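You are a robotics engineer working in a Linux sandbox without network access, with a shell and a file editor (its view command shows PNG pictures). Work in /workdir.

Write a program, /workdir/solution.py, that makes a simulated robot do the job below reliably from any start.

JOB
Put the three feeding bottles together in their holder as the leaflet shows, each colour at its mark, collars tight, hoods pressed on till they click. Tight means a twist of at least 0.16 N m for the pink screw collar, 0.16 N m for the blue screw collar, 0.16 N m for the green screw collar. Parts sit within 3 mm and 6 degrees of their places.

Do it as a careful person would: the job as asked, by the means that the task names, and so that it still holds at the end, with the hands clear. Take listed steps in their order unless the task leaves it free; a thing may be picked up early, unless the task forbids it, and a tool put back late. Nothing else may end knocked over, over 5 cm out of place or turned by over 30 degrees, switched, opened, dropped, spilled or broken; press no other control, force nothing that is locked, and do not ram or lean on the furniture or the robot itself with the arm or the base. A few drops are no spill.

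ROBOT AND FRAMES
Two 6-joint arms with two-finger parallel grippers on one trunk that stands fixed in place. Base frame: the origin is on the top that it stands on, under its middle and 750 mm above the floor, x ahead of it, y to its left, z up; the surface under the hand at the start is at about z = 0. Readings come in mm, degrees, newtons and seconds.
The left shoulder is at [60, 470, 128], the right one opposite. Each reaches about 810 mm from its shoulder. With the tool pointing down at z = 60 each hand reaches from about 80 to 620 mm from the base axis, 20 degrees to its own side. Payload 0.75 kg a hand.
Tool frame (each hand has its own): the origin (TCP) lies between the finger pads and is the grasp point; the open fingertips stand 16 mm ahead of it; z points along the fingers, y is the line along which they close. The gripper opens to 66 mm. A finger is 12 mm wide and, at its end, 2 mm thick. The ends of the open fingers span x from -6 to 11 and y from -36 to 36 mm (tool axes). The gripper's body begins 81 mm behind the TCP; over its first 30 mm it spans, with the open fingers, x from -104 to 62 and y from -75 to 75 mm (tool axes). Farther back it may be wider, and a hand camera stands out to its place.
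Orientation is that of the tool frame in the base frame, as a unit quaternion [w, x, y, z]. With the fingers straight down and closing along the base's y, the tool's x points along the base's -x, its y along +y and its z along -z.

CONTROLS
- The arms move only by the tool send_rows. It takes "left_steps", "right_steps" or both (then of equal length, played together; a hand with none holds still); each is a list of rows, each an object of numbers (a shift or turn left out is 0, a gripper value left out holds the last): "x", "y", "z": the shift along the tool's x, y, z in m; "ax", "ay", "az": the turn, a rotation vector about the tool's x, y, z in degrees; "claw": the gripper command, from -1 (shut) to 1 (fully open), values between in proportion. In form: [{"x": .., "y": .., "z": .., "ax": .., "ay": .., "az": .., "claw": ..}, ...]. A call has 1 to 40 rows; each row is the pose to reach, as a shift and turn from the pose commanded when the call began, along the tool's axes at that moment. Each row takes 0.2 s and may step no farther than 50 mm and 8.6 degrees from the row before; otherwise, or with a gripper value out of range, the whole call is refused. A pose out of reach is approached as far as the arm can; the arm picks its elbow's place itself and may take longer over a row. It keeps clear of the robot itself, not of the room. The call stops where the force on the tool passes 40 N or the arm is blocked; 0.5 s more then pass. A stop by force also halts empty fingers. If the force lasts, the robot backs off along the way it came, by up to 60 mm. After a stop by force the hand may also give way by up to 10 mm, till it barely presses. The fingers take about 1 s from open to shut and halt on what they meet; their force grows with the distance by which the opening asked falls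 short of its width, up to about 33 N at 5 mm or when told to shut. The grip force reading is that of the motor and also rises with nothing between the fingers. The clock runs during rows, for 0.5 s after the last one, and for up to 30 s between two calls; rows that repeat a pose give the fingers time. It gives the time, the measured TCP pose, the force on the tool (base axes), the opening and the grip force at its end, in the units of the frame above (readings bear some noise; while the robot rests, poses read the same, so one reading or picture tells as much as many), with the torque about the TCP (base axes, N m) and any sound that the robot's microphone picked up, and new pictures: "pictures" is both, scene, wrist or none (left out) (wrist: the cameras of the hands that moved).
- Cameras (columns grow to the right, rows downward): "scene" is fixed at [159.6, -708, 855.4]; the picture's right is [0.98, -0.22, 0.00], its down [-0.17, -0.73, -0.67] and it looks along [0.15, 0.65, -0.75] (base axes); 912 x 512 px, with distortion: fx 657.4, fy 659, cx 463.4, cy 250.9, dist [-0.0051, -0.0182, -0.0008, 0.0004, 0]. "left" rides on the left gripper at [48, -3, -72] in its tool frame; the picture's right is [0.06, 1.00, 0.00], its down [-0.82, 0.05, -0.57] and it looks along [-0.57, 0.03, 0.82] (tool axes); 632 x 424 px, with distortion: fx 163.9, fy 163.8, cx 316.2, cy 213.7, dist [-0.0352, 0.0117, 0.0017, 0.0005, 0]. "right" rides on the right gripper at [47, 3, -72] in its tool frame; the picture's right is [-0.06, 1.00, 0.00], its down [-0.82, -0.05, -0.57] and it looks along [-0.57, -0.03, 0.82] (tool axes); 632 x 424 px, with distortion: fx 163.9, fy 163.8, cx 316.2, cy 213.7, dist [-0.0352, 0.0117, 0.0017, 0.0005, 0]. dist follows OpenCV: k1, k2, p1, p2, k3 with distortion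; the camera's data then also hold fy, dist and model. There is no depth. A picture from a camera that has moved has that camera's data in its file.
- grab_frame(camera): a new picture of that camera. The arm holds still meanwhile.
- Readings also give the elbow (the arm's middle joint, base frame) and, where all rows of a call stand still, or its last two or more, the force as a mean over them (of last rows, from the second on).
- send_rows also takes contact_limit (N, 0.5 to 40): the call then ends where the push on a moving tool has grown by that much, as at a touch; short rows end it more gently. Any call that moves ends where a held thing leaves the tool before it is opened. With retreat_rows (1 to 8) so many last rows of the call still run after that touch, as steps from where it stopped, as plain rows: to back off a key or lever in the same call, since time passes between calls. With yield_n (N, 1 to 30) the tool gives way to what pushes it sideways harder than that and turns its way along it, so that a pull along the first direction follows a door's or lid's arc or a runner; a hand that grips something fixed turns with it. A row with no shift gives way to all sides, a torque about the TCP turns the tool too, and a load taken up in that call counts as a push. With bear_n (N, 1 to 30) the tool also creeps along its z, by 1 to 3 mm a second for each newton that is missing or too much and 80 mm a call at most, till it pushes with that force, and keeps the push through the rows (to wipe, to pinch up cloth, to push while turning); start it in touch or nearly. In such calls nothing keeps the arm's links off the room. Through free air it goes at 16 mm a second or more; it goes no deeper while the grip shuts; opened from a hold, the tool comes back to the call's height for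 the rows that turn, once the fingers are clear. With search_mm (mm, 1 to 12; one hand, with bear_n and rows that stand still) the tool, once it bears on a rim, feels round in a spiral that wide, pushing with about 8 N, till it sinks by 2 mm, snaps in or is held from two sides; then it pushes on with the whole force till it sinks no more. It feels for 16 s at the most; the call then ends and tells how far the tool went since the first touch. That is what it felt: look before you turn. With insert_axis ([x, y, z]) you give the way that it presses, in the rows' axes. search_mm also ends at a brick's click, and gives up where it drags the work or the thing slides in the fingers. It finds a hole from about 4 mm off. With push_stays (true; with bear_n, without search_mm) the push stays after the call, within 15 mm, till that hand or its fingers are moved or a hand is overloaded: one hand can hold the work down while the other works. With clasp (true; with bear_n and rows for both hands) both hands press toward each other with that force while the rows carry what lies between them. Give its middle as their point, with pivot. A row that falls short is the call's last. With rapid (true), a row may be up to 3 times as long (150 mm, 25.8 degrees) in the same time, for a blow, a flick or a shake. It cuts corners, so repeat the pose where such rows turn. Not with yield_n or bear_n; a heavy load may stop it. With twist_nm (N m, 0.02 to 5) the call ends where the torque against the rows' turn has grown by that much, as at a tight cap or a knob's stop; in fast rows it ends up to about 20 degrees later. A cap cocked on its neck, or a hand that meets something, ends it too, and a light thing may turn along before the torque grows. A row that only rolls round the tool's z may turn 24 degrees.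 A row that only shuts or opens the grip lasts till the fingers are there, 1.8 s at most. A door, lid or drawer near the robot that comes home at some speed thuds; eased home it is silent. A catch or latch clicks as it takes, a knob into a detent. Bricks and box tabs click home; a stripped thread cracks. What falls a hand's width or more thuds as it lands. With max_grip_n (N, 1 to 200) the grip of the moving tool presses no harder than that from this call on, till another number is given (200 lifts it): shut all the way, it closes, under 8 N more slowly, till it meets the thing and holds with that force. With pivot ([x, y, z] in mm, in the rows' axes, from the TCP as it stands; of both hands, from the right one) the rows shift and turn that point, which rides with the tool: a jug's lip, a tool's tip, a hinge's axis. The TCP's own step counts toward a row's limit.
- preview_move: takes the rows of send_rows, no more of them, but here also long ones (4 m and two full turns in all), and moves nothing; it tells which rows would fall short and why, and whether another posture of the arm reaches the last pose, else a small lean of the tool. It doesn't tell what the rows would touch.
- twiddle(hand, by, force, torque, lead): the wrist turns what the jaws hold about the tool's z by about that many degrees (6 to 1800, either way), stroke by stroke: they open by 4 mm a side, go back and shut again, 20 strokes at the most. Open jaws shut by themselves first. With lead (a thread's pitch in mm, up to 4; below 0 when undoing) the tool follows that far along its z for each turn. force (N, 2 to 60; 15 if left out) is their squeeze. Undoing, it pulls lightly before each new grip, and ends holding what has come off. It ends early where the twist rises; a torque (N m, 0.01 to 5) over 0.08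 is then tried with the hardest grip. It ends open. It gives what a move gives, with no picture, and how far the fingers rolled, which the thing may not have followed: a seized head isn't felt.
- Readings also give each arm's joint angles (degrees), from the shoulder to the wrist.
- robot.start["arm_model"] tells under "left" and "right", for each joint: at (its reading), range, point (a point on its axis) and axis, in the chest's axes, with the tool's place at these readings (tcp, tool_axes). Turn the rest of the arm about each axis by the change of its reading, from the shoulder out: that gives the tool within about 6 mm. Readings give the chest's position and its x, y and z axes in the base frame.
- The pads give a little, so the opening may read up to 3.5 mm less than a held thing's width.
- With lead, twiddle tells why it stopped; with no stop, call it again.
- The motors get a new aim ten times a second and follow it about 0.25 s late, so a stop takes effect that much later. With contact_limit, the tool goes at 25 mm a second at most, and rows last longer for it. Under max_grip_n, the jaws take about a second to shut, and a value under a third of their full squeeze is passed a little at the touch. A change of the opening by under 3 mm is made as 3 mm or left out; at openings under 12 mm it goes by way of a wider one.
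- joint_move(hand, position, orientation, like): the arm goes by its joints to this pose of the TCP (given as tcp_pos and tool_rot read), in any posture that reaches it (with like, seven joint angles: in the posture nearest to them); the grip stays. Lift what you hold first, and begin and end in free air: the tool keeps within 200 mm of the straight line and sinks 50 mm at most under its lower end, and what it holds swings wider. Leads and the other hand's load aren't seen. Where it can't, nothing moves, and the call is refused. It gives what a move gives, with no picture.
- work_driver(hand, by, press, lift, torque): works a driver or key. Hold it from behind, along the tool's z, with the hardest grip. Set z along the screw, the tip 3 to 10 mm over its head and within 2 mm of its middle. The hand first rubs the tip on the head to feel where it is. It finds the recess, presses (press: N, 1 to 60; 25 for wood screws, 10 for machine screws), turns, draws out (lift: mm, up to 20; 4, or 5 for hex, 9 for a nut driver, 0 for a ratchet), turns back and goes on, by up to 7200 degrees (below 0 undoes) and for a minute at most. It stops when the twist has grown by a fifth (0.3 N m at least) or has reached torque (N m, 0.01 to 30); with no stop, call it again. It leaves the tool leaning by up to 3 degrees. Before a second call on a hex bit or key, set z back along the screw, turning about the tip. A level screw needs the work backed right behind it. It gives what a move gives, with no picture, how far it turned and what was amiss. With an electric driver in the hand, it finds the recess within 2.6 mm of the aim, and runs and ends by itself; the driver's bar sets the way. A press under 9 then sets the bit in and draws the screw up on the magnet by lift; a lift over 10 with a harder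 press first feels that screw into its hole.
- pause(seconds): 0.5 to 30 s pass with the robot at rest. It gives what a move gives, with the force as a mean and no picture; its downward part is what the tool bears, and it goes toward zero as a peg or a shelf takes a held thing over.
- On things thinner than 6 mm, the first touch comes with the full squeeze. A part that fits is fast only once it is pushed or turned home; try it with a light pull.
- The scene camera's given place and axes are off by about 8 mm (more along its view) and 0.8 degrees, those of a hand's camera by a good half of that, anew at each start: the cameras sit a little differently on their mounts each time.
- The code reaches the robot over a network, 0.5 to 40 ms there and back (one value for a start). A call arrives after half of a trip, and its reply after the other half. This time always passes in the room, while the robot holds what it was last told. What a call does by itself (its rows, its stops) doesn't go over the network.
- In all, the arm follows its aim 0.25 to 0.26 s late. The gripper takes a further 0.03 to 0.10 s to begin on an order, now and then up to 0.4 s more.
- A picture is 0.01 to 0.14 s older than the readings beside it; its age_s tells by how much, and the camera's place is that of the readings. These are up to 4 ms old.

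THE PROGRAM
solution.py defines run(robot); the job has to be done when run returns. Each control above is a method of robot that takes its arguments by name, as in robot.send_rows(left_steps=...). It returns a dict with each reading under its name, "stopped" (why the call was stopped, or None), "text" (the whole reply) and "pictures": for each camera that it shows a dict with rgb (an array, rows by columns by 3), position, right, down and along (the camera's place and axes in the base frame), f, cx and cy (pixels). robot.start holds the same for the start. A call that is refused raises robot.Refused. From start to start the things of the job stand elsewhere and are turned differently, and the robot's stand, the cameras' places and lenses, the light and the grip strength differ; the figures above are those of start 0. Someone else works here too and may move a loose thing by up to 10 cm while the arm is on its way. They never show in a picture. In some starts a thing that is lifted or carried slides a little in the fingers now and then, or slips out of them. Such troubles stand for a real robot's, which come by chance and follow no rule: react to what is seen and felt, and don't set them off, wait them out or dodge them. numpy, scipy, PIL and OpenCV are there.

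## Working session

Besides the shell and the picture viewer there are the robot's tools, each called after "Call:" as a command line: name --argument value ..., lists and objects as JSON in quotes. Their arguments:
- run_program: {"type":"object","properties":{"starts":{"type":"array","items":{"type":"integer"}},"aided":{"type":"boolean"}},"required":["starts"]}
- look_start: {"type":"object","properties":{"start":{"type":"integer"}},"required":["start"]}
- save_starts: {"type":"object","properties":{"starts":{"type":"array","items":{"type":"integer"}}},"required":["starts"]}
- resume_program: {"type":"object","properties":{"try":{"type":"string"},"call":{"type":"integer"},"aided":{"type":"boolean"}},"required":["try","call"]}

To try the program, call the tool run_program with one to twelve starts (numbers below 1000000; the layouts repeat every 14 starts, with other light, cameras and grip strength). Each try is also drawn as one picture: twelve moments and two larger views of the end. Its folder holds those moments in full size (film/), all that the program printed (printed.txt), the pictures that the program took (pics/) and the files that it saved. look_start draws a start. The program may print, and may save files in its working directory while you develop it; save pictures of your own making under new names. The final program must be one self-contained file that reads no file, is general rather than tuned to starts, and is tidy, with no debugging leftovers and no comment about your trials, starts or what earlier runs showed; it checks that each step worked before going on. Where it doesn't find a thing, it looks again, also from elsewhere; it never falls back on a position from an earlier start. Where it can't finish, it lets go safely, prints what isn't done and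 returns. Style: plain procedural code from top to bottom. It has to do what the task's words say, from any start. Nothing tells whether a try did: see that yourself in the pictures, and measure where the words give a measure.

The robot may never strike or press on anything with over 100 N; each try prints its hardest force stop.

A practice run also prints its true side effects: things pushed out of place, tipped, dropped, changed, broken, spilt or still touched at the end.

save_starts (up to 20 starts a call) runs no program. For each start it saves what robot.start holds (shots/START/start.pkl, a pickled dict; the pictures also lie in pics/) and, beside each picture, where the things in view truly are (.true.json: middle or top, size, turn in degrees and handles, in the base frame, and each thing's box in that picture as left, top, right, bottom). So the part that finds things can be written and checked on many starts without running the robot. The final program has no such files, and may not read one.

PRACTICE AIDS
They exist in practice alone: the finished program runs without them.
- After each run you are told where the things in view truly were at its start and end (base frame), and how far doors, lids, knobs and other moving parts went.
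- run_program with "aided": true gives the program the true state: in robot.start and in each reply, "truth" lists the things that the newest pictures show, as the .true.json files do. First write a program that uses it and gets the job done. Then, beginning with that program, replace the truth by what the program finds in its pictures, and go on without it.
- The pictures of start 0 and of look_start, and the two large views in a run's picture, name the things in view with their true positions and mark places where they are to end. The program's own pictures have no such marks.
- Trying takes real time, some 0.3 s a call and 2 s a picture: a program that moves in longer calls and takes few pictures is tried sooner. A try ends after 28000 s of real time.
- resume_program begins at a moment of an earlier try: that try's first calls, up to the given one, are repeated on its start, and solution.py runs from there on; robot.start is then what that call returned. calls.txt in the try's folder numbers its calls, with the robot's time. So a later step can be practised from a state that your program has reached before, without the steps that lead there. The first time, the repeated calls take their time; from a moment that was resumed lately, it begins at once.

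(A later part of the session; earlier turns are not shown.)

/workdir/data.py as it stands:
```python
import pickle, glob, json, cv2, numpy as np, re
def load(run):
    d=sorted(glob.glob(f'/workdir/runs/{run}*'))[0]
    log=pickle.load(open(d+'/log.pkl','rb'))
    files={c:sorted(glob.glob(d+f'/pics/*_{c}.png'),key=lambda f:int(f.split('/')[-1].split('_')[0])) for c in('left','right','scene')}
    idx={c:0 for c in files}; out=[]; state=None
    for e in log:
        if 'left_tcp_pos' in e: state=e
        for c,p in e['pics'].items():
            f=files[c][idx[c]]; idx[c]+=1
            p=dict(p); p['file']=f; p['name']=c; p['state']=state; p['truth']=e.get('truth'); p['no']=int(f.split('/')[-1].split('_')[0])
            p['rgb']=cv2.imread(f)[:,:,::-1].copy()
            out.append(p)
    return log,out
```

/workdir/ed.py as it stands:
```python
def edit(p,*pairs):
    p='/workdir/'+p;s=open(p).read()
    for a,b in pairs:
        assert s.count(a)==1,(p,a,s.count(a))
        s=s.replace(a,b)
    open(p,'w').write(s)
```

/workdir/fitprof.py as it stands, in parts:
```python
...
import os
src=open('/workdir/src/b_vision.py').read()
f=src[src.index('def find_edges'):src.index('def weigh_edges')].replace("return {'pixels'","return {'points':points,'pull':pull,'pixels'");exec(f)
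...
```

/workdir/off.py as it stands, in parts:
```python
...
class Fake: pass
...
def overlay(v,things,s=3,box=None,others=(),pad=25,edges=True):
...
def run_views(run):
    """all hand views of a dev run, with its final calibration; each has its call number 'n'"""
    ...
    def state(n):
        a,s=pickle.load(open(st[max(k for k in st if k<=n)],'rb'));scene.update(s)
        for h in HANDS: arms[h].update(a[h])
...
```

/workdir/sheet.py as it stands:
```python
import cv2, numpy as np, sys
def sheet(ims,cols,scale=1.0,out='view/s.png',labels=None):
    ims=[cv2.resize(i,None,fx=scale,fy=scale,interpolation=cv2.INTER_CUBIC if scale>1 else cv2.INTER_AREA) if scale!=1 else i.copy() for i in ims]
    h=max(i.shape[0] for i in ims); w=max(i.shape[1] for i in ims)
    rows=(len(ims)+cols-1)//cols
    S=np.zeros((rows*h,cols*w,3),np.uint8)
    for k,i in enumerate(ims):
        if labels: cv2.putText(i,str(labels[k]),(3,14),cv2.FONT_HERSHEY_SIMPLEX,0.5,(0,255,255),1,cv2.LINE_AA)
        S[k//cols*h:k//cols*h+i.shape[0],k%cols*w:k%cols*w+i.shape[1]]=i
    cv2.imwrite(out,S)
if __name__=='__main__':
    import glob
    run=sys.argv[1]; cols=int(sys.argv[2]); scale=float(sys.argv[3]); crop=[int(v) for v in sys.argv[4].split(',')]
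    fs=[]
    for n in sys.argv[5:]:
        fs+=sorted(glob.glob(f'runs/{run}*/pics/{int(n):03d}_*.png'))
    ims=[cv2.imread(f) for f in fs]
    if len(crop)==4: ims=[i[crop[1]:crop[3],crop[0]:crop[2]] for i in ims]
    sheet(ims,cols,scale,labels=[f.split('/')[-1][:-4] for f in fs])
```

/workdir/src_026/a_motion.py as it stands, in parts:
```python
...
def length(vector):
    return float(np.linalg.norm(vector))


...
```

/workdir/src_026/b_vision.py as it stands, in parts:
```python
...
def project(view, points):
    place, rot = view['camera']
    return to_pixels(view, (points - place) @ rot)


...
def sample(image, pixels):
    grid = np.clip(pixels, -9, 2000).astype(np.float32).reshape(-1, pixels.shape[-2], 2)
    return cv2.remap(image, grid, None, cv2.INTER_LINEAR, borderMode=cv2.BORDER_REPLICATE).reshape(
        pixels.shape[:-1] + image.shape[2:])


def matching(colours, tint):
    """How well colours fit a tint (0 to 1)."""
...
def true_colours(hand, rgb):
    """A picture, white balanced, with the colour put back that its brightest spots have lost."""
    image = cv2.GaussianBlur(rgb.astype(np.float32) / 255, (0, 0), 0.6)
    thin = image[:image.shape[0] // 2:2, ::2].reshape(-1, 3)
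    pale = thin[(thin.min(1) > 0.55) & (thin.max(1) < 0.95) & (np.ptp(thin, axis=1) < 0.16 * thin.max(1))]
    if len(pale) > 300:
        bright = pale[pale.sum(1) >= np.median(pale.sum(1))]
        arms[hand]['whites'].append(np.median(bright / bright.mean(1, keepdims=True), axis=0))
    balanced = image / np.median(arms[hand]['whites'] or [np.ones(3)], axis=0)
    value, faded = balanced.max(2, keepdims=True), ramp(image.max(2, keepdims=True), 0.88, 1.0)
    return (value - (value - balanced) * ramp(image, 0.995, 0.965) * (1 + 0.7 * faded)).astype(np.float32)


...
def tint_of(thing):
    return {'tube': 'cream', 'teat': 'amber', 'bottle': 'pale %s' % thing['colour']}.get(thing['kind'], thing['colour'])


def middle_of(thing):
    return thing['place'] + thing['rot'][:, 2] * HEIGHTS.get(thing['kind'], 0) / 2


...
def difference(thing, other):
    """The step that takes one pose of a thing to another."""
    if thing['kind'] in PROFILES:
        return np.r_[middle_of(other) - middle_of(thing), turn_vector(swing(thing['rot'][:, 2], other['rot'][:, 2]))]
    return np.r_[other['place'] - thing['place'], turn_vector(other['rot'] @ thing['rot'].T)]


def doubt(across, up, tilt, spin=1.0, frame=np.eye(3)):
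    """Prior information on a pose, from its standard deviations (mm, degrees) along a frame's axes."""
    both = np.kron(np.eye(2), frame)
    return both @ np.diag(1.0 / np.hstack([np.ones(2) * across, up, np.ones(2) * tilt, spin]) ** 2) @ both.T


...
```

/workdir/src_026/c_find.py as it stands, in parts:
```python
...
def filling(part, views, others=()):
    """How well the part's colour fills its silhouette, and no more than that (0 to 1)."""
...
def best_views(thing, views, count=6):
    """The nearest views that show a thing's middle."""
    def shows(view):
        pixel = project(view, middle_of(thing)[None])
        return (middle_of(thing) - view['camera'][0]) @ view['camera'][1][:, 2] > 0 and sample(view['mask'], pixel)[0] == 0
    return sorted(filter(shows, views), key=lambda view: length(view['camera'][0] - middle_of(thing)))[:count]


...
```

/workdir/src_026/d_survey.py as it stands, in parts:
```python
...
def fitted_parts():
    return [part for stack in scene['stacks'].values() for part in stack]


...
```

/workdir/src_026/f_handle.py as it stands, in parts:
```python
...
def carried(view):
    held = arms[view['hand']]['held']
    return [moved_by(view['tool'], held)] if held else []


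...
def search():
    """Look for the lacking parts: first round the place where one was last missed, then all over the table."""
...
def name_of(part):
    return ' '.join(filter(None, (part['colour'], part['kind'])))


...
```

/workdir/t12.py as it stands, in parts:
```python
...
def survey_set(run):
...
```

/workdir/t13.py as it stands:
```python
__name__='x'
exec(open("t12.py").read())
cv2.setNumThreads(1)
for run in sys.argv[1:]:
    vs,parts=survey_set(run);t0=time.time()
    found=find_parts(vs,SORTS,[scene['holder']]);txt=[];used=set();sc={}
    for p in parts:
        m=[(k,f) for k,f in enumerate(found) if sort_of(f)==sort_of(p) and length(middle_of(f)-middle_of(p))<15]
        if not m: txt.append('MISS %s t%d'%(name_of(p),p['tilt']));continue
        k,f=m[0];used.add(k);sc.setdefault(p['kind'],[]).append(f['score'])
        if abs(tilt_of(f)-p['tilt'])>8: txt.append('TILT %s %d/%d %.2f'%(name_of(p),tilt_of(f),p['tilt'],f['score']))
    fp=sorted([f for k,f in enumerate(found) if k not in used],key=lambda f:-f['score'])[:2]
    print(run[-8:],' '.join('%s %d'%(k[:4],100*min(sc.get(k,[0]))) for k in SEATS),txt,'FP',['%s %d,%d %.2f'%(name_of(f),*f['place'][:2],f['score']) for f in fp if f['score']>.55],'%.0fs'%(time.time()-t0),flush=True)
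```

```bash
cd /workdir && cat > t19.py <<'E'
__name__='x'
exec(open("t12.py").read())
run=sys.argv[1];kind=sys.argv[2]
vs,parts=survey_set(run)
for p in parts:
    if p['kind']==kind: print(name_of(p),middle_of(p),p['tilt'])
p=min([p for p in parts if p['kind']==kind],key=lambda p:length(middle_of(p)[:2]-np.array(eval(sys.argv[3]))))
ims=[]
for v in best_views(p,vs,8):
    f=fit(p,[v],doubt(3,1,1),8,[])
    print(v['no'],length(v['camera'][0]-middle_of(p)),f['support'],f['seen'],filling(f,[v]),difference(p,f))
    c=project(v,middle_of(p)[None])[0];b=np.r_[c-50,c+50].astype(int).clip(0)
    a=cv2.resize(v['rgb'][b[1]:b[3],b[0]:b[2],::-1],(300,300),interpolation=cv2.INTER_CUBIC)
    m=cv2.resize((matching(v['image'],tint_of(p))*255).astype(np.uint8)[b[1]:b[3],b[0]:b[2]],(300,300),interpolation=cv2.INTER_NEAREST)
    ims.append(np.vstack([a,cv2.merge([m]*3)]))
cv2.imwrite('view/a.png',np.hstack(ims[:6]))
E
python3 t19.py 026_start207 tube "(248,488)"
```

```text
tube [211.2  465.48  18.96] 72
tube [252.31 489.31  44.94] 0
tube [159.71 351.71  12.99] 76
25 269.9049008684864 0.6036933081001302 1.000001 0.47575563 [ 0.53 -0.06 -0.12 -0.08  0.12  0.  ]
27 275.21028565202556 0.5951019983315872 1.000001 0.49769506 [ 0.93  0.36 -0.15 -0.08  0.04  0.  ]
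30 289.92591603190067 0.1127780930144493 1.000001 0.16513866 [-5.23  9.9   0.58 -1.2  -0.81  0.  ]
32 291.54208211308884 0.560531978815085 1.000001 0.49018377 [ 0.9   0.52 -0.1   0.31  0.27 -0.  ]
22 308.9168831621931 0.3850569635037111 1.000001 0.34446335 [ 0.85  0.97 -0.16 -0.67  0.61  0.  ]
19 376.05236582186967 0.6937577130529434 1.000001 0.60915065 [ 0.56  2.22 -0.09  1.29  0.45 -0.  ]
3 444.2715339661201 0.38438371801003757 1.000001 0.47306037 [ 0.64  1.66  0.31 -0.09 -0.08  0.  ]
16 517.2525382358118 0.60321403283857 1.000001 0.51895887 [-0.07  0.11  0.02  0.03  1.37 -0.  ]
```

View /workdir/view/a.png

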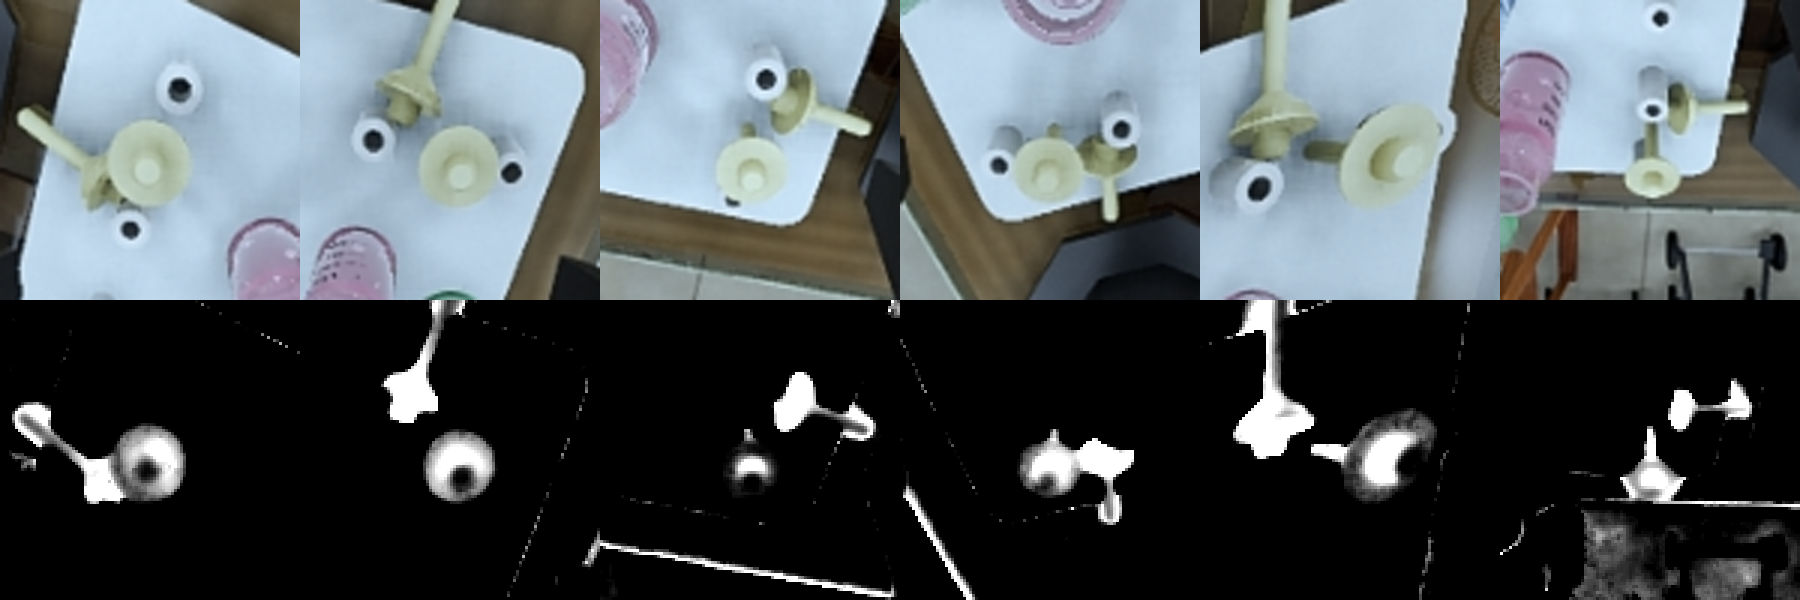

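```bash
cd /workdir && for r in 026_start207 026_start200 026_start201 026_start202 026_start203 026_start204 026_start205 026_start206 026_start208 026_start209 026_start210 026_start211 023_start111 023_start117 023_start120 023_start128 023_start105 023_start107 023_start136 023_start102 023_start123 023_start122 023_start127 023_start130; do python3 t12.py $r | grep -E "white|cream" | tr '\n' ' ' | sed 's/array//g; s/dtype=float32//g'; echo; done
```

```text
026_start207 white [([0.94, 1.01, 1.05], ), ([0.96, 1.  , 1.03], )]    cream      l h 62 65 69  s 0.09 0.13 0.17  v 0.70 0.75 0.84 
026_start200 white [([1.03, 1.  , 0.96], ), ([1.03, 1.  , 0.97], )]    cream      l h 49 51 60  s 0.21 0.27 0.34  v 0.84 0.94 0.99 
026_start201 white [([1., 1., 1.], ), ([0.99, 1.  , 1.01], )]    cream      l h 52 55 59  s 0.14 0.20 0.25  v 0.83 0.95 1.00 
026_start202 white [([0.99, 1.01, 1.  ], ), ([1., 1., 1.], )]    cream      l h 53 56 59  s 0.12 0.23 0.27  v 0.87 0.96 1.01 
026_start203 white [([1.  , 1.  , 1.01], ), ([0.96, 1.01, 1.03], )]    cream      l h 51 54 59  s 0.12 0.19 0.23  v 0.92 0.97 1.01 
026_start204 white [([0.98, 1.  , 1.02], ), ([1.  , 1.01, 0.99], )]    cream      l h 52 54 59  s 0.17 0.22 0.25  v 0.87 0.96 1.01 
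026_start205 white [([1.07, 0.98, 0.95], ), ([1.02, 0.99, 0.99], )]    cream      l h 47 49 52  s 0.23 0.29 0.33  v 0.79 0.86 0.92 
026_start206 white [([0.98, 1.  , 1.01], ), ([0.98, 1.  , 1.02], )]    cream      l h 48 49 50  s 0.17 0.23 0.29  v 0.77 0.86 0.94 
026_start208 white [([1.01, 1.  , 0.99], ), ([0.99, 1.  , 1.01], )]    cream      l h 48 50 58  s 0.15 0.20 0.29  v 0.80 0.87 0.98 
026_start209 white [([1.  , 1.  , 0.99], ), ([1.  , 1.  , 0.99], )]    cream      l h 49 50 51  s 0.16 0.19 0.28  v 0.72 0.84 0.90 
026_start210 white [([1.01, 1.  , 0.99], ), ([1.03, 1.  , 0.97], )]    cream      l h 49 50 51  s 0.18 0.24 0.32  v 0.73 0.84 0.92 
026_start211 white [([0.99, 1.  , 1.01], ), ([1.01, 0.99, 1.  ], )]    cream      l h 49 50 51  s 0.18 0.22 0.26  v 0.83 0.92 0.98 
023_start111 white [([1.03, 1.  , 0.96], ), ([1.05, 1.  , 0.95], )]    cream      l h 0 59 60  s 0.00 0.16 0.29  v 0.94 0.99 1.02 
023_start117 white [([1.02, 1.  , 0.98], ), ([1.01, 1.01, 0.98], )]    cream      l h 52 53 59  s 0.16 0.21 0.26  v 0.86 0.95 0.98 
023_start120 white [([1.  , 1.01, 0.99], ), ([1.01, 1.  , 0.99], )]    cream      l h 55 59 59  s 0.03 0.19 0.28  v 0.92 0.99 1.00 
023_start128 white [([1., 1., 1.], ), ([1.06, 1.  , 0.95], )]    cream      l h 49 51 59  s 0.15 0.25 0.32  v 0.90 0.97 1.00 
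023_start105 white [([1.01, 0.99, 1.  ], ), ([0.98, 1.  , 1.02], )]    cream      l h 52 58 60  s 0.04 0.18 0.26  v 0.90 0.99 1.01 
023_start107 white [([0.98, 1.  , 1.02], ), ([0.99, 1.01, 1.  ], )]    cream      l h 47 49 51  s 0.16 0.20 0.26  v 0.74 0.80 0.86 
023_start136 white [([1.05, 0.99, 0.96], ), ([1.02, 1.  , 0.98], )]    cream      l h 48 50 53  s 0.17 0.22 0.28  v 0.74 0.81 0.93 
023_start102 white [([1.04, 1.  , 0.96], ), ([1.01, 1.  , 0.99], )]    cream      l h 52 59 60  s 0.12 0.24 0.36  v 0.93 1.00 1.00 
023_start123 white [([0.99, 1.  , 1.01], ), ([0.95, 0.99, 1.06], )]    cream      l h 52 53 59  s 0.15 0.21 0.25  v 0.84 0.94 1.01 
023_start122 white [([1.01, 1.  , 0.99], ), ([0.99, 1.  , 1.  ], )]    cream      l h 51 53 59  s 0.14 0.21 0.28  v 0.83 0.96 1.00 
023_start127 white [([1., 1., 1.], ), ([1.02, 1.01, 0.97], )]    cream      l h 48 50 52  s 0.12 0.16 0.22  v 0.73 0.79 0.83 
023_start130 white [([1.01, 1.  , 1.  ], ), ([0.99, 1.  , 1.01], )]    cream      l h 48 51 57  s 0.17 0.20 0.25  v 0.88 0.95 0.99 
```

```bash
cd /workdir && cat > t20.py <<'E'
__name__='x'
exec(open("t12.py").read())
def est(rgb,its,win=0.16):
    image = cv2.GaussianBlur(rgb.astype(np.float32) / 255, (0, 0), 0.6)
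    thin = image[:image.shape[0] // 2:2, ::2].reshape(-1, 3)
    thin=thin[(thin.min(1) > 0.5) & (thin.max(1) < 0.95)]
    white=np.ones(3);ok=False
    for _ in range(its):
        b=thin/white
        pale = thin[np.ptp(b, axis=1) < win * b.max(1)]
        if len(pale) > 300:
            bright = pale[pale.sum(1) >= np.median(pale.sum(1))]
            white=np.median(bright / bright.mean(1, keepdims=True), axis=0);ok=True
    return white if ok else None
for run in sys.argv[1:]:
    vs,parts=survey_set(run)
    for h in HANDS:
        own=[v for v in vs if v['hand']==h]
        grid = np.stack(np.meshgrid(*(np.arange(n) * CELL + low for n, low in zip((150, 360), MAP_CORNER)), [MAT], indexing='ij'), -1)[:, :, 0]
        pts=grid[scene['mats']>12];cs=[]
        for v in own:
            px=project(v,pts);ok=(sample(v['mask'],px)==0)&((pts-v['camera'][0])@v['camera'][1][:,2]>50)
            c=sample(v['rgb'].astype(np.float32)/255,px)[ok];c=c[(c.max(1)<.97)&(c.min(1)>.45)];cs.append(c/c.mean(1,keepdims=True))
        print(run[-3:],h[0],'mat',np.median(np.vstack(cs),0),'old',np.median(arms[h]['whites'],0),*['%d:%s'%(i,np.median([w for w in (est(v['rgb'],i,wn) for v in own) if w is not None],0)) for i,wn in((1,.16),(3,.16),(1,.25))])
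E
python3 t20.py 026_start207 026_start200 026_start205 026_start203 023_start111 023_start120 023_start128 023_start136 023_start102 023_start123 023_start127 
```

```text
207 l mat [0.89 1.01 1.1 ] old [0.94 1.01 1.05] 1:[0.94 1.02 1.04] 3:[0.89 1.01 1.1 ] 1:[0.89 1.01 1.1 ]
207 r mat [0.96 1.   1.04] old [0.96 1.   1.03] 1:[0.96 1.   1.03] 3:[0.96 1.   1.03] 1:[0.96 1.   1.03]
200 l mat [1.03 1.   0.97] old [1.03 1.   0.96] 1:[1.03 1.   0.96] 3:[1.03 1.   0.96] 1:[1.03 1.   0.96]
200 r mat [1.02 1.   0.97] old [1.03 1.   0.97] 1:[1.03 1.   0.97] 3:[1.03 1.   0.97] 1:[1.03 1.   0.97]
205 l mat [1.07 0.98 0.94] old [1.07 0.98 0.95] 1:[1.07 0.98 0.95] 3:[1.07 0.98 0.94] 1:[1.07 0.98 0.94]
205 r mat [1.01 0.99 0.99] old [1.02 0.99 0.99] 1:[1.02 0.99 0.99] 3:[1.02 0.99 0.99] 1:[1.02 0.99 0.99]
203 l mat [0.98 1.   1.02] old [1.   1.   1.01] 1:[1.   1.   1.01] 3:[1.   1.   1.01] 1:[1.01 1.   1.  ]
203 r mat [0.95 1.01 1.04] old [0.96 1.01 1.03] 1:[0.96 1.01 1.03] 3:[0.96 1.01 1.03] 1:[0.96 1.01 1.03]
111 l mat [1.01 1.01 0.96] old [1.03 1.   0.96] 1:[1.03 1.   0.96] 3:[1.04 1.01 0.95] 1:[1.04 1.01 0.95]
111 r mat [1.04 1.   0.96] old [1.05 1.   0.95] 1:[1.05 1.   0.95] 3:[1.06 1.   0.94] 1:[1.06 1.   0.94]
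120 l mat [0.98 1.01 1.  ] old [1.   1.01 0.99] 1:[1.   1.01 0.99] 3:[1.   1.01 0.99] 1:[1.01 1.01 0.99]
120 r mat [1.01 1.   0.99] old [1.01 1.   0.99] 1:[1.01 1.   0.99] 3:[1.01 1.   0.99] 1:[1.01 1.   0.99]
128 l mat [1. 1. 1.] old [1. 1. 1.] 1:[1. 1. 1.] 3:[1.01 1.   0.99] 1:[1.01 1.   0.99]
128 r mat [1.04 1.   0.96] old [1.06 1.   0.95] 1:[1.06 1.   0.95] 3:[1.06 0.99 0.95] 1:[1.06 1.   0.95]
136 l mat [1.05 0.99 0.95] old [1.05 0.99 0.96] 1:[1.05 0.99 0.96] 3:[1.05 0.99 0.96] 1:[1.05 0.99 0.96]
136 r mat [1.01 1.   0.99] old [1.02 1.   0.98] 1:[1.02 1.   0.98] 3:[1.02 1.   0.98] 1:[1.02 1.   0.98]
102 l mat [1.04 1.   0.95] old [1.04 1.   0.96] 1:[1.05 1.   0.96] 3:[1.05 1.   0.95] 1:[1.05 1.   0.95]
102 r mat [1. 1. 1.] old [1.01 1.   0.99] 1:[1.01 1.   0.99] 3:[1.01 1.   0.99] 1:[1.01 1.   0.99]
123 l mat [0.98 1.   1.02] old [0.99 1.   1.01] 1:[0.99 1.   1.01] 3:[0.99 1.   1.01] 1:[0.99 1.   1.01]
123 r mat [0.93 0.99 1.07] old [0.95 0.99 1.06] 1:[0.95 0.99 1.06] 3:[0.95 0.99 1.06] 1:[0.95 0.99 1.06]
127 l mat [0.99 1.   1.  ] old [1. 1. 1.] 1:[1. 1. 1.] 3:[1. 1. 1.] 1:[1. 1. 1.]
127 r mat [1.   1.01 0.98] old [1.02 1.01 0.97] 1:[1.02 1.01 0.97] 3:[1.02 1.01 0.96] 1:[1.02 1.01 0.96]
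```

```bash
cd /workdir && python3 - <<'E'
from ed import edit
edit('src/b_vision.py',("pale = thin[(thin.min(1) > 0.55) & (thin.max(1) < 0.95) & (np.ptp(thin, axis=1) < 0.16 * thin.max(1))]","pale = thin[(thin.min(1) > 0.5) & (thin.max(1) < 0.95) & (np.ptp(thin, axis=1) < 0.27 * thin.max(1))]"))
E
(python3 t13.py 026_start207 026_start200 026_start205 026_start203 026_start201 026_start202 026_start204 026_start206 > o1.txt &
python3 t13.py 026_start208 026_start209 026_start210 026_start211 023_start111 023_start120 023_start123 023_start127 > o2.txt; wait); cat o1.txt o2.txt
```

```text
start207 bott 69 tube 74 teat 74 coll 75 hood 89 [] FP [] 48s
start200 bott 66 tube 84 teat 64 coll 80 hood 88 ['TILT teat 2/24 0.64'] FP [] 54s
start205 bott 71 tube 86 teat 77 coll 78 hood 88 [] FP [] 33s
start203 bott 78 tube 67 teat 72 coll 75 hood 88 [] FP [] 32s
start201 bott 75 tube 74 teat 79 coll 78 hood 88 [] FP [] 38s
start202 bott 73 tube 76 teat 78 coll 79 hood 89 [] FP [] 35s
start204 bott 74 tube 74 teat 73 coll 78 hood 88 [] FP [] 31s
start206 bott 79 tube 83 teat 87 coll 79 hood 74 ['TILT green hood 95/0 0.75'] FP ['teat 467,362 0.56'] 30s
start208 bott 71 tube 73 teat 77 coll 77 hood 88 [] FP [] 43s
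start209 bott 79 tube 87 teat 81 coll 79 hood 88 [] FP [] 54s
start210 bott 76 tube 85 teat 81 coll 81 hood 89 [] FP ['teat 559,253 0.56'] 34s
start211 bott 68 tube 79 teat 80 coll 80 hood 89 [] FP ['teat 552,310 0.56'] 34s
start111 bott 70 tube 56 teat 75 coll 81 hood 82 [] FP [] 52s
start120 bott 68 tube 59 teat 72 coll 80 hood 88 [] FP [] 38s
start123 bott 67 tube 70 teat 69 coll 73 hood 87 [] FP [] 55s
start127 bott 67 tube 69 teat 77 coll 77 hood 82 [] FP [] 48s
```

```bash
cd /workdir && cat runs/026_start209/trace.txt | cut -c1-200 | sed -n '1,200p' | awk -F'[][ ]' '$2>=120 || /found/' | head -90
```

```text
[39 98s]    found green hood [405.7 -19.9  28.9] t0.5 s0.88/1.00 0.91 TRUE [405, -20, 29] t0 y-90
[39 98s]    found blue hood [ 405.6 -169.3   29.1] t0.9 s0.88/1.00 0.89 TRUE [405, -170, 29] t0 y-90
[39 98s]    found pink hood [405.7 -94.7  28.9] t1.0 s0.83/1.00 0.88 TRUE [405, -95, 29] t0 y-90
[39 98s]    found tube [229.1 341.4  45.7] t0.1 s0.84/1.00 0.88 TRUE [227, 342, 45] t0 y102
[39 98s]    found tube [194.1 434.   45.5] t0.5 s0.85/1.00 0.88 TRUE [192, 435, 45] t0 y103
[39 98s]    found tube [290.8 342.   44.9] t0.3 s0.83/1.00 0.87 TRUE [289, 343, 45] t0 y17
[39 98s]    found green bottle [333.  547.2  64. ] t0.2 s0.82/1.00 0.87 TRUE [331, 549, 64] t0 y-66
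[39 98s]    found blue bottle [371.4 369.1  63.3] t0.4 s0.81/1.00 0.86 TRUE [370, 370, 64] t0 y-90
[39 98s]    found pink collar [ 299.4 -181.5   22.9] t2.6 s0.81/1.00 0.82 TRUE [298, -182, 21] t0 y0
[39 98s]    found teat [ 241.7 -110.6   27.3] t0.4 s0.85/1.00 0.82 TRUE [240, -111, 28] t0 y106
[39 98s]    found teat [233.7 -20.2  27.8] t0.8 s0.83/1.00 0.81 TRUE [232, -20, 28] t0 y-90
[39 98s]    found green collar [316.2 -94.9  22.1] t0.6 s0.81/1.00 0.81 TRUE [315, -95, 21] t0 y-90
[39 98s]    found pink bottle [371.4 443.7  64.2] t0.5 s0.74/1.00 0.79 TRUE [370, 445, 64] t0 y-90
[39 98s]    found teat [ 216.6 -217.3   26.9] t17.9 s0.79/1.00 0.83 TRUE [215, -218, 25] t20 y81
[39 98s]    found blue collar [316.4 -20.2  21.5] t0.9 s0.80/1.00 0.78 TRUE [315, -20, 21] t0 y-90
[121 248s]    ease 1 True [-0.9  0.1 -0.1] [0.5, -1.4, 2.6] 
[122 249s]    grip 14.7 13.5
[124 251s]    held [-1.  -0.1 -1.3  0.2  0.1  0. ] s0.78/0.62 ERR [ 3.1 -0.3 -0. ] t0/1 w14.7
[124 251s] SET pink
[128 256s]    held [ 0.2 -0.1 -0.3  0.2  0.2  0. ] s0.87/0.63 ERR [28.5 15.1 -2.5] t1/1 w14.7
[128 256s]    holder [ 0.5 -0.2  0.   0.  -0.   0. ] s0.87/0.48
[128 256s]    seated pink bottle 1 [1.2 0.2 0.6 0.1 0.2 0. ] s0.77/1.00 
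[130 260s]    ease 1 True [0.9 1.  1.9] [-0.1, 0.0, 1.4] 
[133 264s]    ease 1 True [ 0.3 -0.5  1.8] [0.1, -0.8, 4.2] STOP
[138 271s]    seated tube 2 [ 1.1  0.2  1.6  1.  -0.2  0. ] s0.75/1.00 TRUE [283, 260, 100] t0 y124
[138 271s] TAKE left tube [290.9 342.1  44.9] t0.3 s0.83/1.00 a0 h0.2 tries2 TRUE [289, 343, 45] t0 y17
[141 275s]    look [ 0.4 -0.3 -0.1  0.  -0.2  0. ] tube [291.3 341.7  44.9] t0.2 s0.86/1.00 ERR [ 2.3 -1.3 -0.1] t0/0
[142 276s]      bear None [291.7 339.3 133.6] [0.0, -0.5, 1.6] Mz -0.01 q6 -50  ['heard: thud']
[143 278s]    ease 1 True [-0.5 -0.7  0.3] [1.4, -0.2, 2.0] 
[145 281s]    ease 1 True [ 0.6 -0.7  0.5] [0.3, -0.7, 2.1] 
[146 283s]    grip 0.0 13.0
[147 283s]    grip 0.0 13.3
[148 284s] TROUBLE the fingers have missed the tube
[151 288s] TAKE left tube [291.3 341.7  44.9] t0.2 s0.86/1.00 a0 h0.4 tries2 TRUE [307, 372, 21] t76 y-12
[155 294s]    found tube [310.3 371.7  16.7] t76.0 s0.80/0.73 0.85 TRUE [307, 372, 21] t76 y-12
[155 294s] TROUBLE the tube is not where it was
[158 298s] TAKE left tube [194.1 434.1  45.6] t0.6 s0.85/1.00 a12 h0.5 tries2 TRUE [192, 435, 45] t0 y103
[161 301s]    look [ 0.5  0.1 -0.8  0.2 -0.4 -0. ] tube [194.6 434.2  44.8] t0.2 s0.82/1.00 ERR [ 2.6 -0.8 -0.2] t0/0
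[163 305s]    ease 1 True [-1.5  0.3  0. ] [0.4, 0.6, 2.0] 
[166 308s]    ease 1 True [-0.4 -0.8 -0.8] [0.4, -0.3, 1.6] 
[167 310s]    grip 14.7 12.7
[169 312s]    held [-1.   0.5 -0.9 -0.5 -0.  -0.1] s0.82/0.58 ERR [ 3.1 -0.4 -0.4] t0/1 w14.7
[169 312s] SET blue
[174 319s]    held [ 0.6 -0.1 -0.6  0.1  1.   0. ] s0.88/0.60 ERR [49.7  2.4  3.4] t1/1 w14.7
[174 319s]    holder [-0.   0.1  0.  -0.   0.  -0. ] s0.89/0.50
[174 319s]    seated blue bottle 1 [0.5 0.3 0.3 0.1 0.2 0. ] s0.72/1.00 
[176 323s]    ease 1 True [-1.2  0.1  2.6] [-0.3, -0.4, 1.3] 
[178 326s]    ease 1 True [ 0.1 -0.2  2.2] [0.0, 0.8, 0.9] STOP
[183 333s]    seated tube 2 [ 0.5  0.5  2.7  0.2 -0.3  0. ] s0.83/1.00 TRUE [282, 179, 100] t0 y80
[183 333s] TAKE left tube [310.3 371.7  16.7] t76.0 s0.80/0.73 a36 h0.5 tries2 TRUE [307, 372, 21] t76 y-12
[186 342s]    look [-0.8 -1.3  3.  -0.7  0.5 -0.4] tube [309.5 370.4  19.8] t76.8 s0.83/1.00 ERR [ 2.5 -1.6 -1.2] t77/76
[188 346s]    ease 1 True [2.3 0.6 0.9] [0.8, 0.6, 1.9] 
[190 348s]    ease 1 True [-0.8 -0.7 -0.6] [-1.7, 0.2, 0.9] 
[191 350s]    grip 15.0 13.7
[193 352s]    held [-0.2 -0.2 -0.9  0.3 -0.3 -0.2] s0.83/0.81 ERR [ 2.7 -0.8 -1.8] t77/76 w15.0
[193 352s] SET green
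[198 361s]    held [ 0.2  0.  -0.6  0.1 -0.2 -0. ] s0.85/0.80 ERR [ 15.5 -12.6  -2.6] t0/1 w15.0
[198 361s] TROUBLE the holder is not where it was
[200 364s] SET green
[203 366s]    held [-0.1 -0.1 -0.   0.  -0.2 -0. ] s0.81/0.79 ERR [ 19.6 -16.6   4.8] t1/0 w15.0
[203 366s] TROUBLE the holder is not where it was
[205 370s] ASIDE left
[210 394s]    held [-0.3  0.1  0.8 -0.1  0.3  0.1] s0.81/0.81 ERR [ 0.9 89.8 -0.3] t74/75 w15.0
[212 397s]    ease 1 True [-0.2 -0.2  0.7] [-0.4, 0.0, 2.8] 
[213 399s]    ease 1 True [-0.9  0.3 -0.4] [-0.2, 0.1, 1.8] 
[216 401s]    look [ 1.6 -1.4 -0.3 -0.9  0.3 -1. ] tube [364.7 385.4  20.2] t75.9 s0.81/1.00 ERR [ 2.7 -1.6 -0.8] t76/76
[216 401s] TAKE left tube [364.7 385.4  20.2] t75.9 s0.81/1.00 a36 h0.4 tries2 TRUE [362, 387, 21] t76 y24
[218 403s]    look [-0.1 -0.2 -0.9 -0.3  0.  -0.1] tube [364.5 385.2  19.3] t76.2 s0.81/1.00 ERR [ 2.5 -1.8 -1.7] t76/76
[221 407s]    ease 1 True [-0.7  0.1  0.3] [0.7, 0.2, 1.3] 
[222 409s]    ease 1 True [-0.2 -0.7 -0.9] [0.8, 1.4, 2.6] 
[223 410s]    grip 15.0 13.3
[225 412s]    held [ 0.3  0.  -1.4  0.   0.2 -0. ] s0.83/0.82 ERR [ 2.1 -1.5 -1.6] t76/76 w15.0
[225 412s] SET green
[230 422s]    held [ 0.2  0.  -0.9  0.  -0.4 -0. ] s0.84/0.79 ERR [18.4 -8.7  1.4] t0/1 w15.0
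[230 422s] TROUBLE the holder is not where it was
[232 424s] SET green
[235 427s]    held [ 0.1 -0.  -0.1 -0.1  0.   0.1] s0.83/0.80 ERR [ 17.5 -14.   -0.4] t0/0 w15.0
[235 427s] TROUBLE the holder is not where it was
[237 429s] ASIDE left
[242 450s]    held [-0.4 -0.1  0.9  0.2  0.1 -0.1] s0.82/0.81 ERR [ 2.8 85.7  1.5] t75/75 w15.0
[244 453s]    ease 1 True [-0.7 -1.2 -0. ] [0.2, 1.0, 1.7] 
[247 457s]    ease 1 True [-0.2 -0.6  0.6] [0.0, 0.4, 2.8] 
[250 459s]    look [ 0.4 -2.4 -1.3 -1.  -0.   0.1] tube [364.3 383.5  20.1] t75.9 s0.81/1.00 ERR [ 2.3 -0.5 -0.9] t76/76
[250 459s] TAKE left tube [364.3 383.5  20.1] t75.9 s0.81/1.00 a36 h0.4 tries2 TRUE [362, 384, 21] t76 y26
[252 461s]    look [ 0.  -0.3 -0.3 -0.1  0.  -0.1] tube [364.4 383.2  19.9] t76.0 s0.82/1.00 ERR [ 2.4 -0.8 -1.1] t76/76
[254 464s]    ease 1 True [-1.3  0.2 -0.6] [-0.1, 0.7, 1.8] 
[257 468s]    settle 3 [-0.1 -0.6  0.5] [-0.2  0.2 -0.2]
[258 469s]    ease 1 True [-0.3  0.2 -0.5] [0.7, 0.9, 2.4] 
[259 470s]    grip 15.0 13.1
[261 472s]    held [-0.3  0.1 -0.6 -0.1  0.9  0. ] s0.82/0.81 ERR [ 2.  -1.4 -2.5] t77/76 w15.0
```

```bash
cd /workdir && cat > t21.py <<'E'
exec(open("off.py").read())
V=run_views('026_start209');V.state(198)
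v=V[198];h=scene['holder']
others=fitted_parts()+scene['loose']+carried(v)
f=fit(h,[v],doubt(4,1,.3,2),8,others);print(f['support'],f['seen'],difference(h,f))
cv2.imwrite('view/a.png',overlay(v,[h],2,others=others))
E
python3 t21.py; grep -h "holder \[" runs/026_*/trace.txt runs/024_*/trace.txt | sed 's/.* s\([0-9.]*\)\/\([0-9.]*\).*/\1 \2/' | sort -k2 -n | head -12; grep -h "holder \[" runs/026_*/trace.txt runs/024_*/trace.txt | python3 -c "
import sys,re,numpy as np
A=[]
for l in sys.stdin:
    m=re.search(r'holder \[(.*?)\] s',l);A.append([float(x) for x in m.group(1).split()])
A=np.array(A);d=np.hypot(A[:,0],A[:,1]);print(len(A),np.percentile(d,[50,90,99,100]),np.abs(A[:,5]).max())"
```

```text
0.89 0.05
0.89 0.14
0.89 0.15
0.88 0.16
0.89 0.16
0.89 0.17
0.80 0.18
0.68 0.19
0.85 0.19
0.86 0.19
0.89 0.19
0.87 0.20
381 [0.60827625 1.07703296 1.53619609 2.05912603] 0.7Traceback (most recent call last):
  File "/workdir/t21.py", line 3, in <module>
    v=V[198];h=scene['holder']
      ~^^^^^
  File "<string>", line 72, in __missing__
KeyError: 198
```

View /workdir/view/a.png

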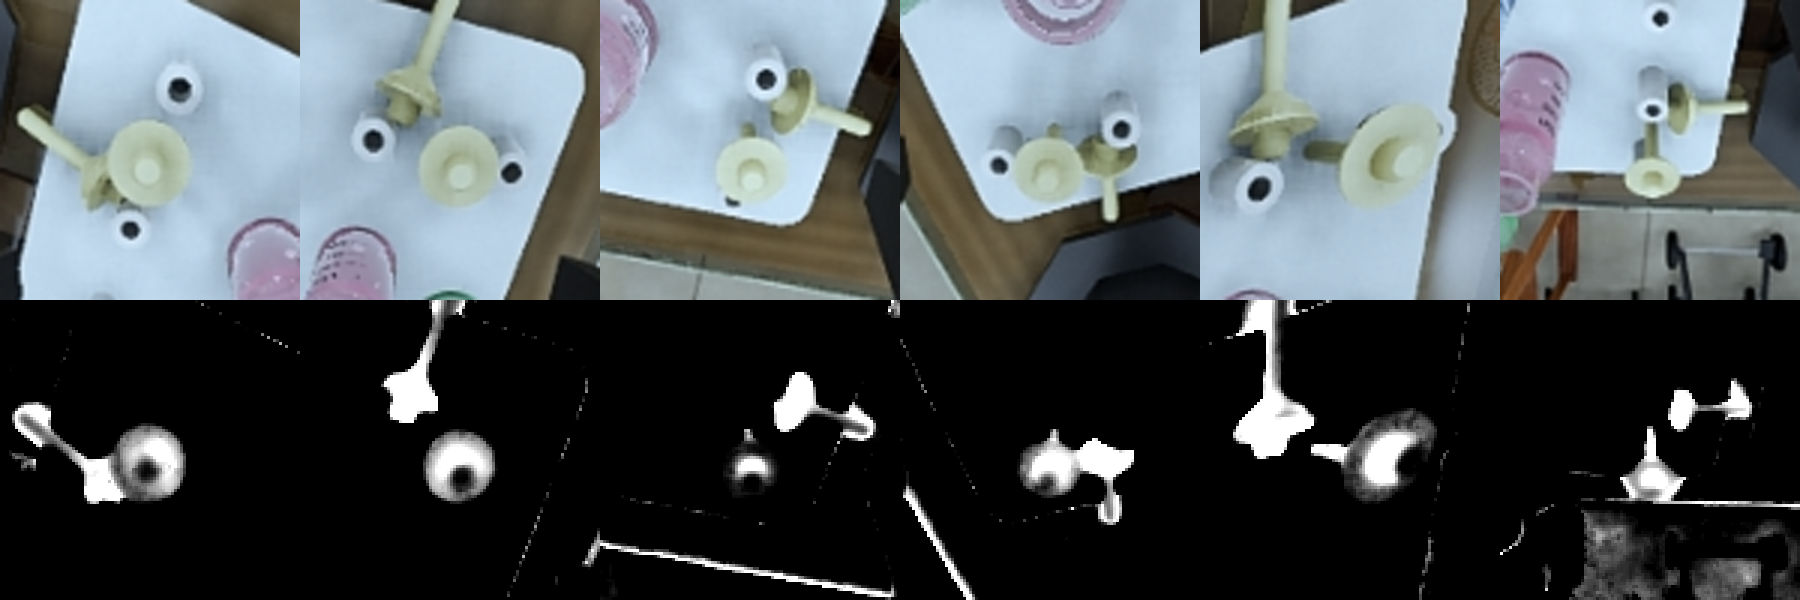

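```bash
cd /workdir && sed -i 's/V\[198\]/V[197]/' t21.py && python3 t21.py
```

```text
0.0 0.0 [0. 0. 0. 0. 0. 0.]
```

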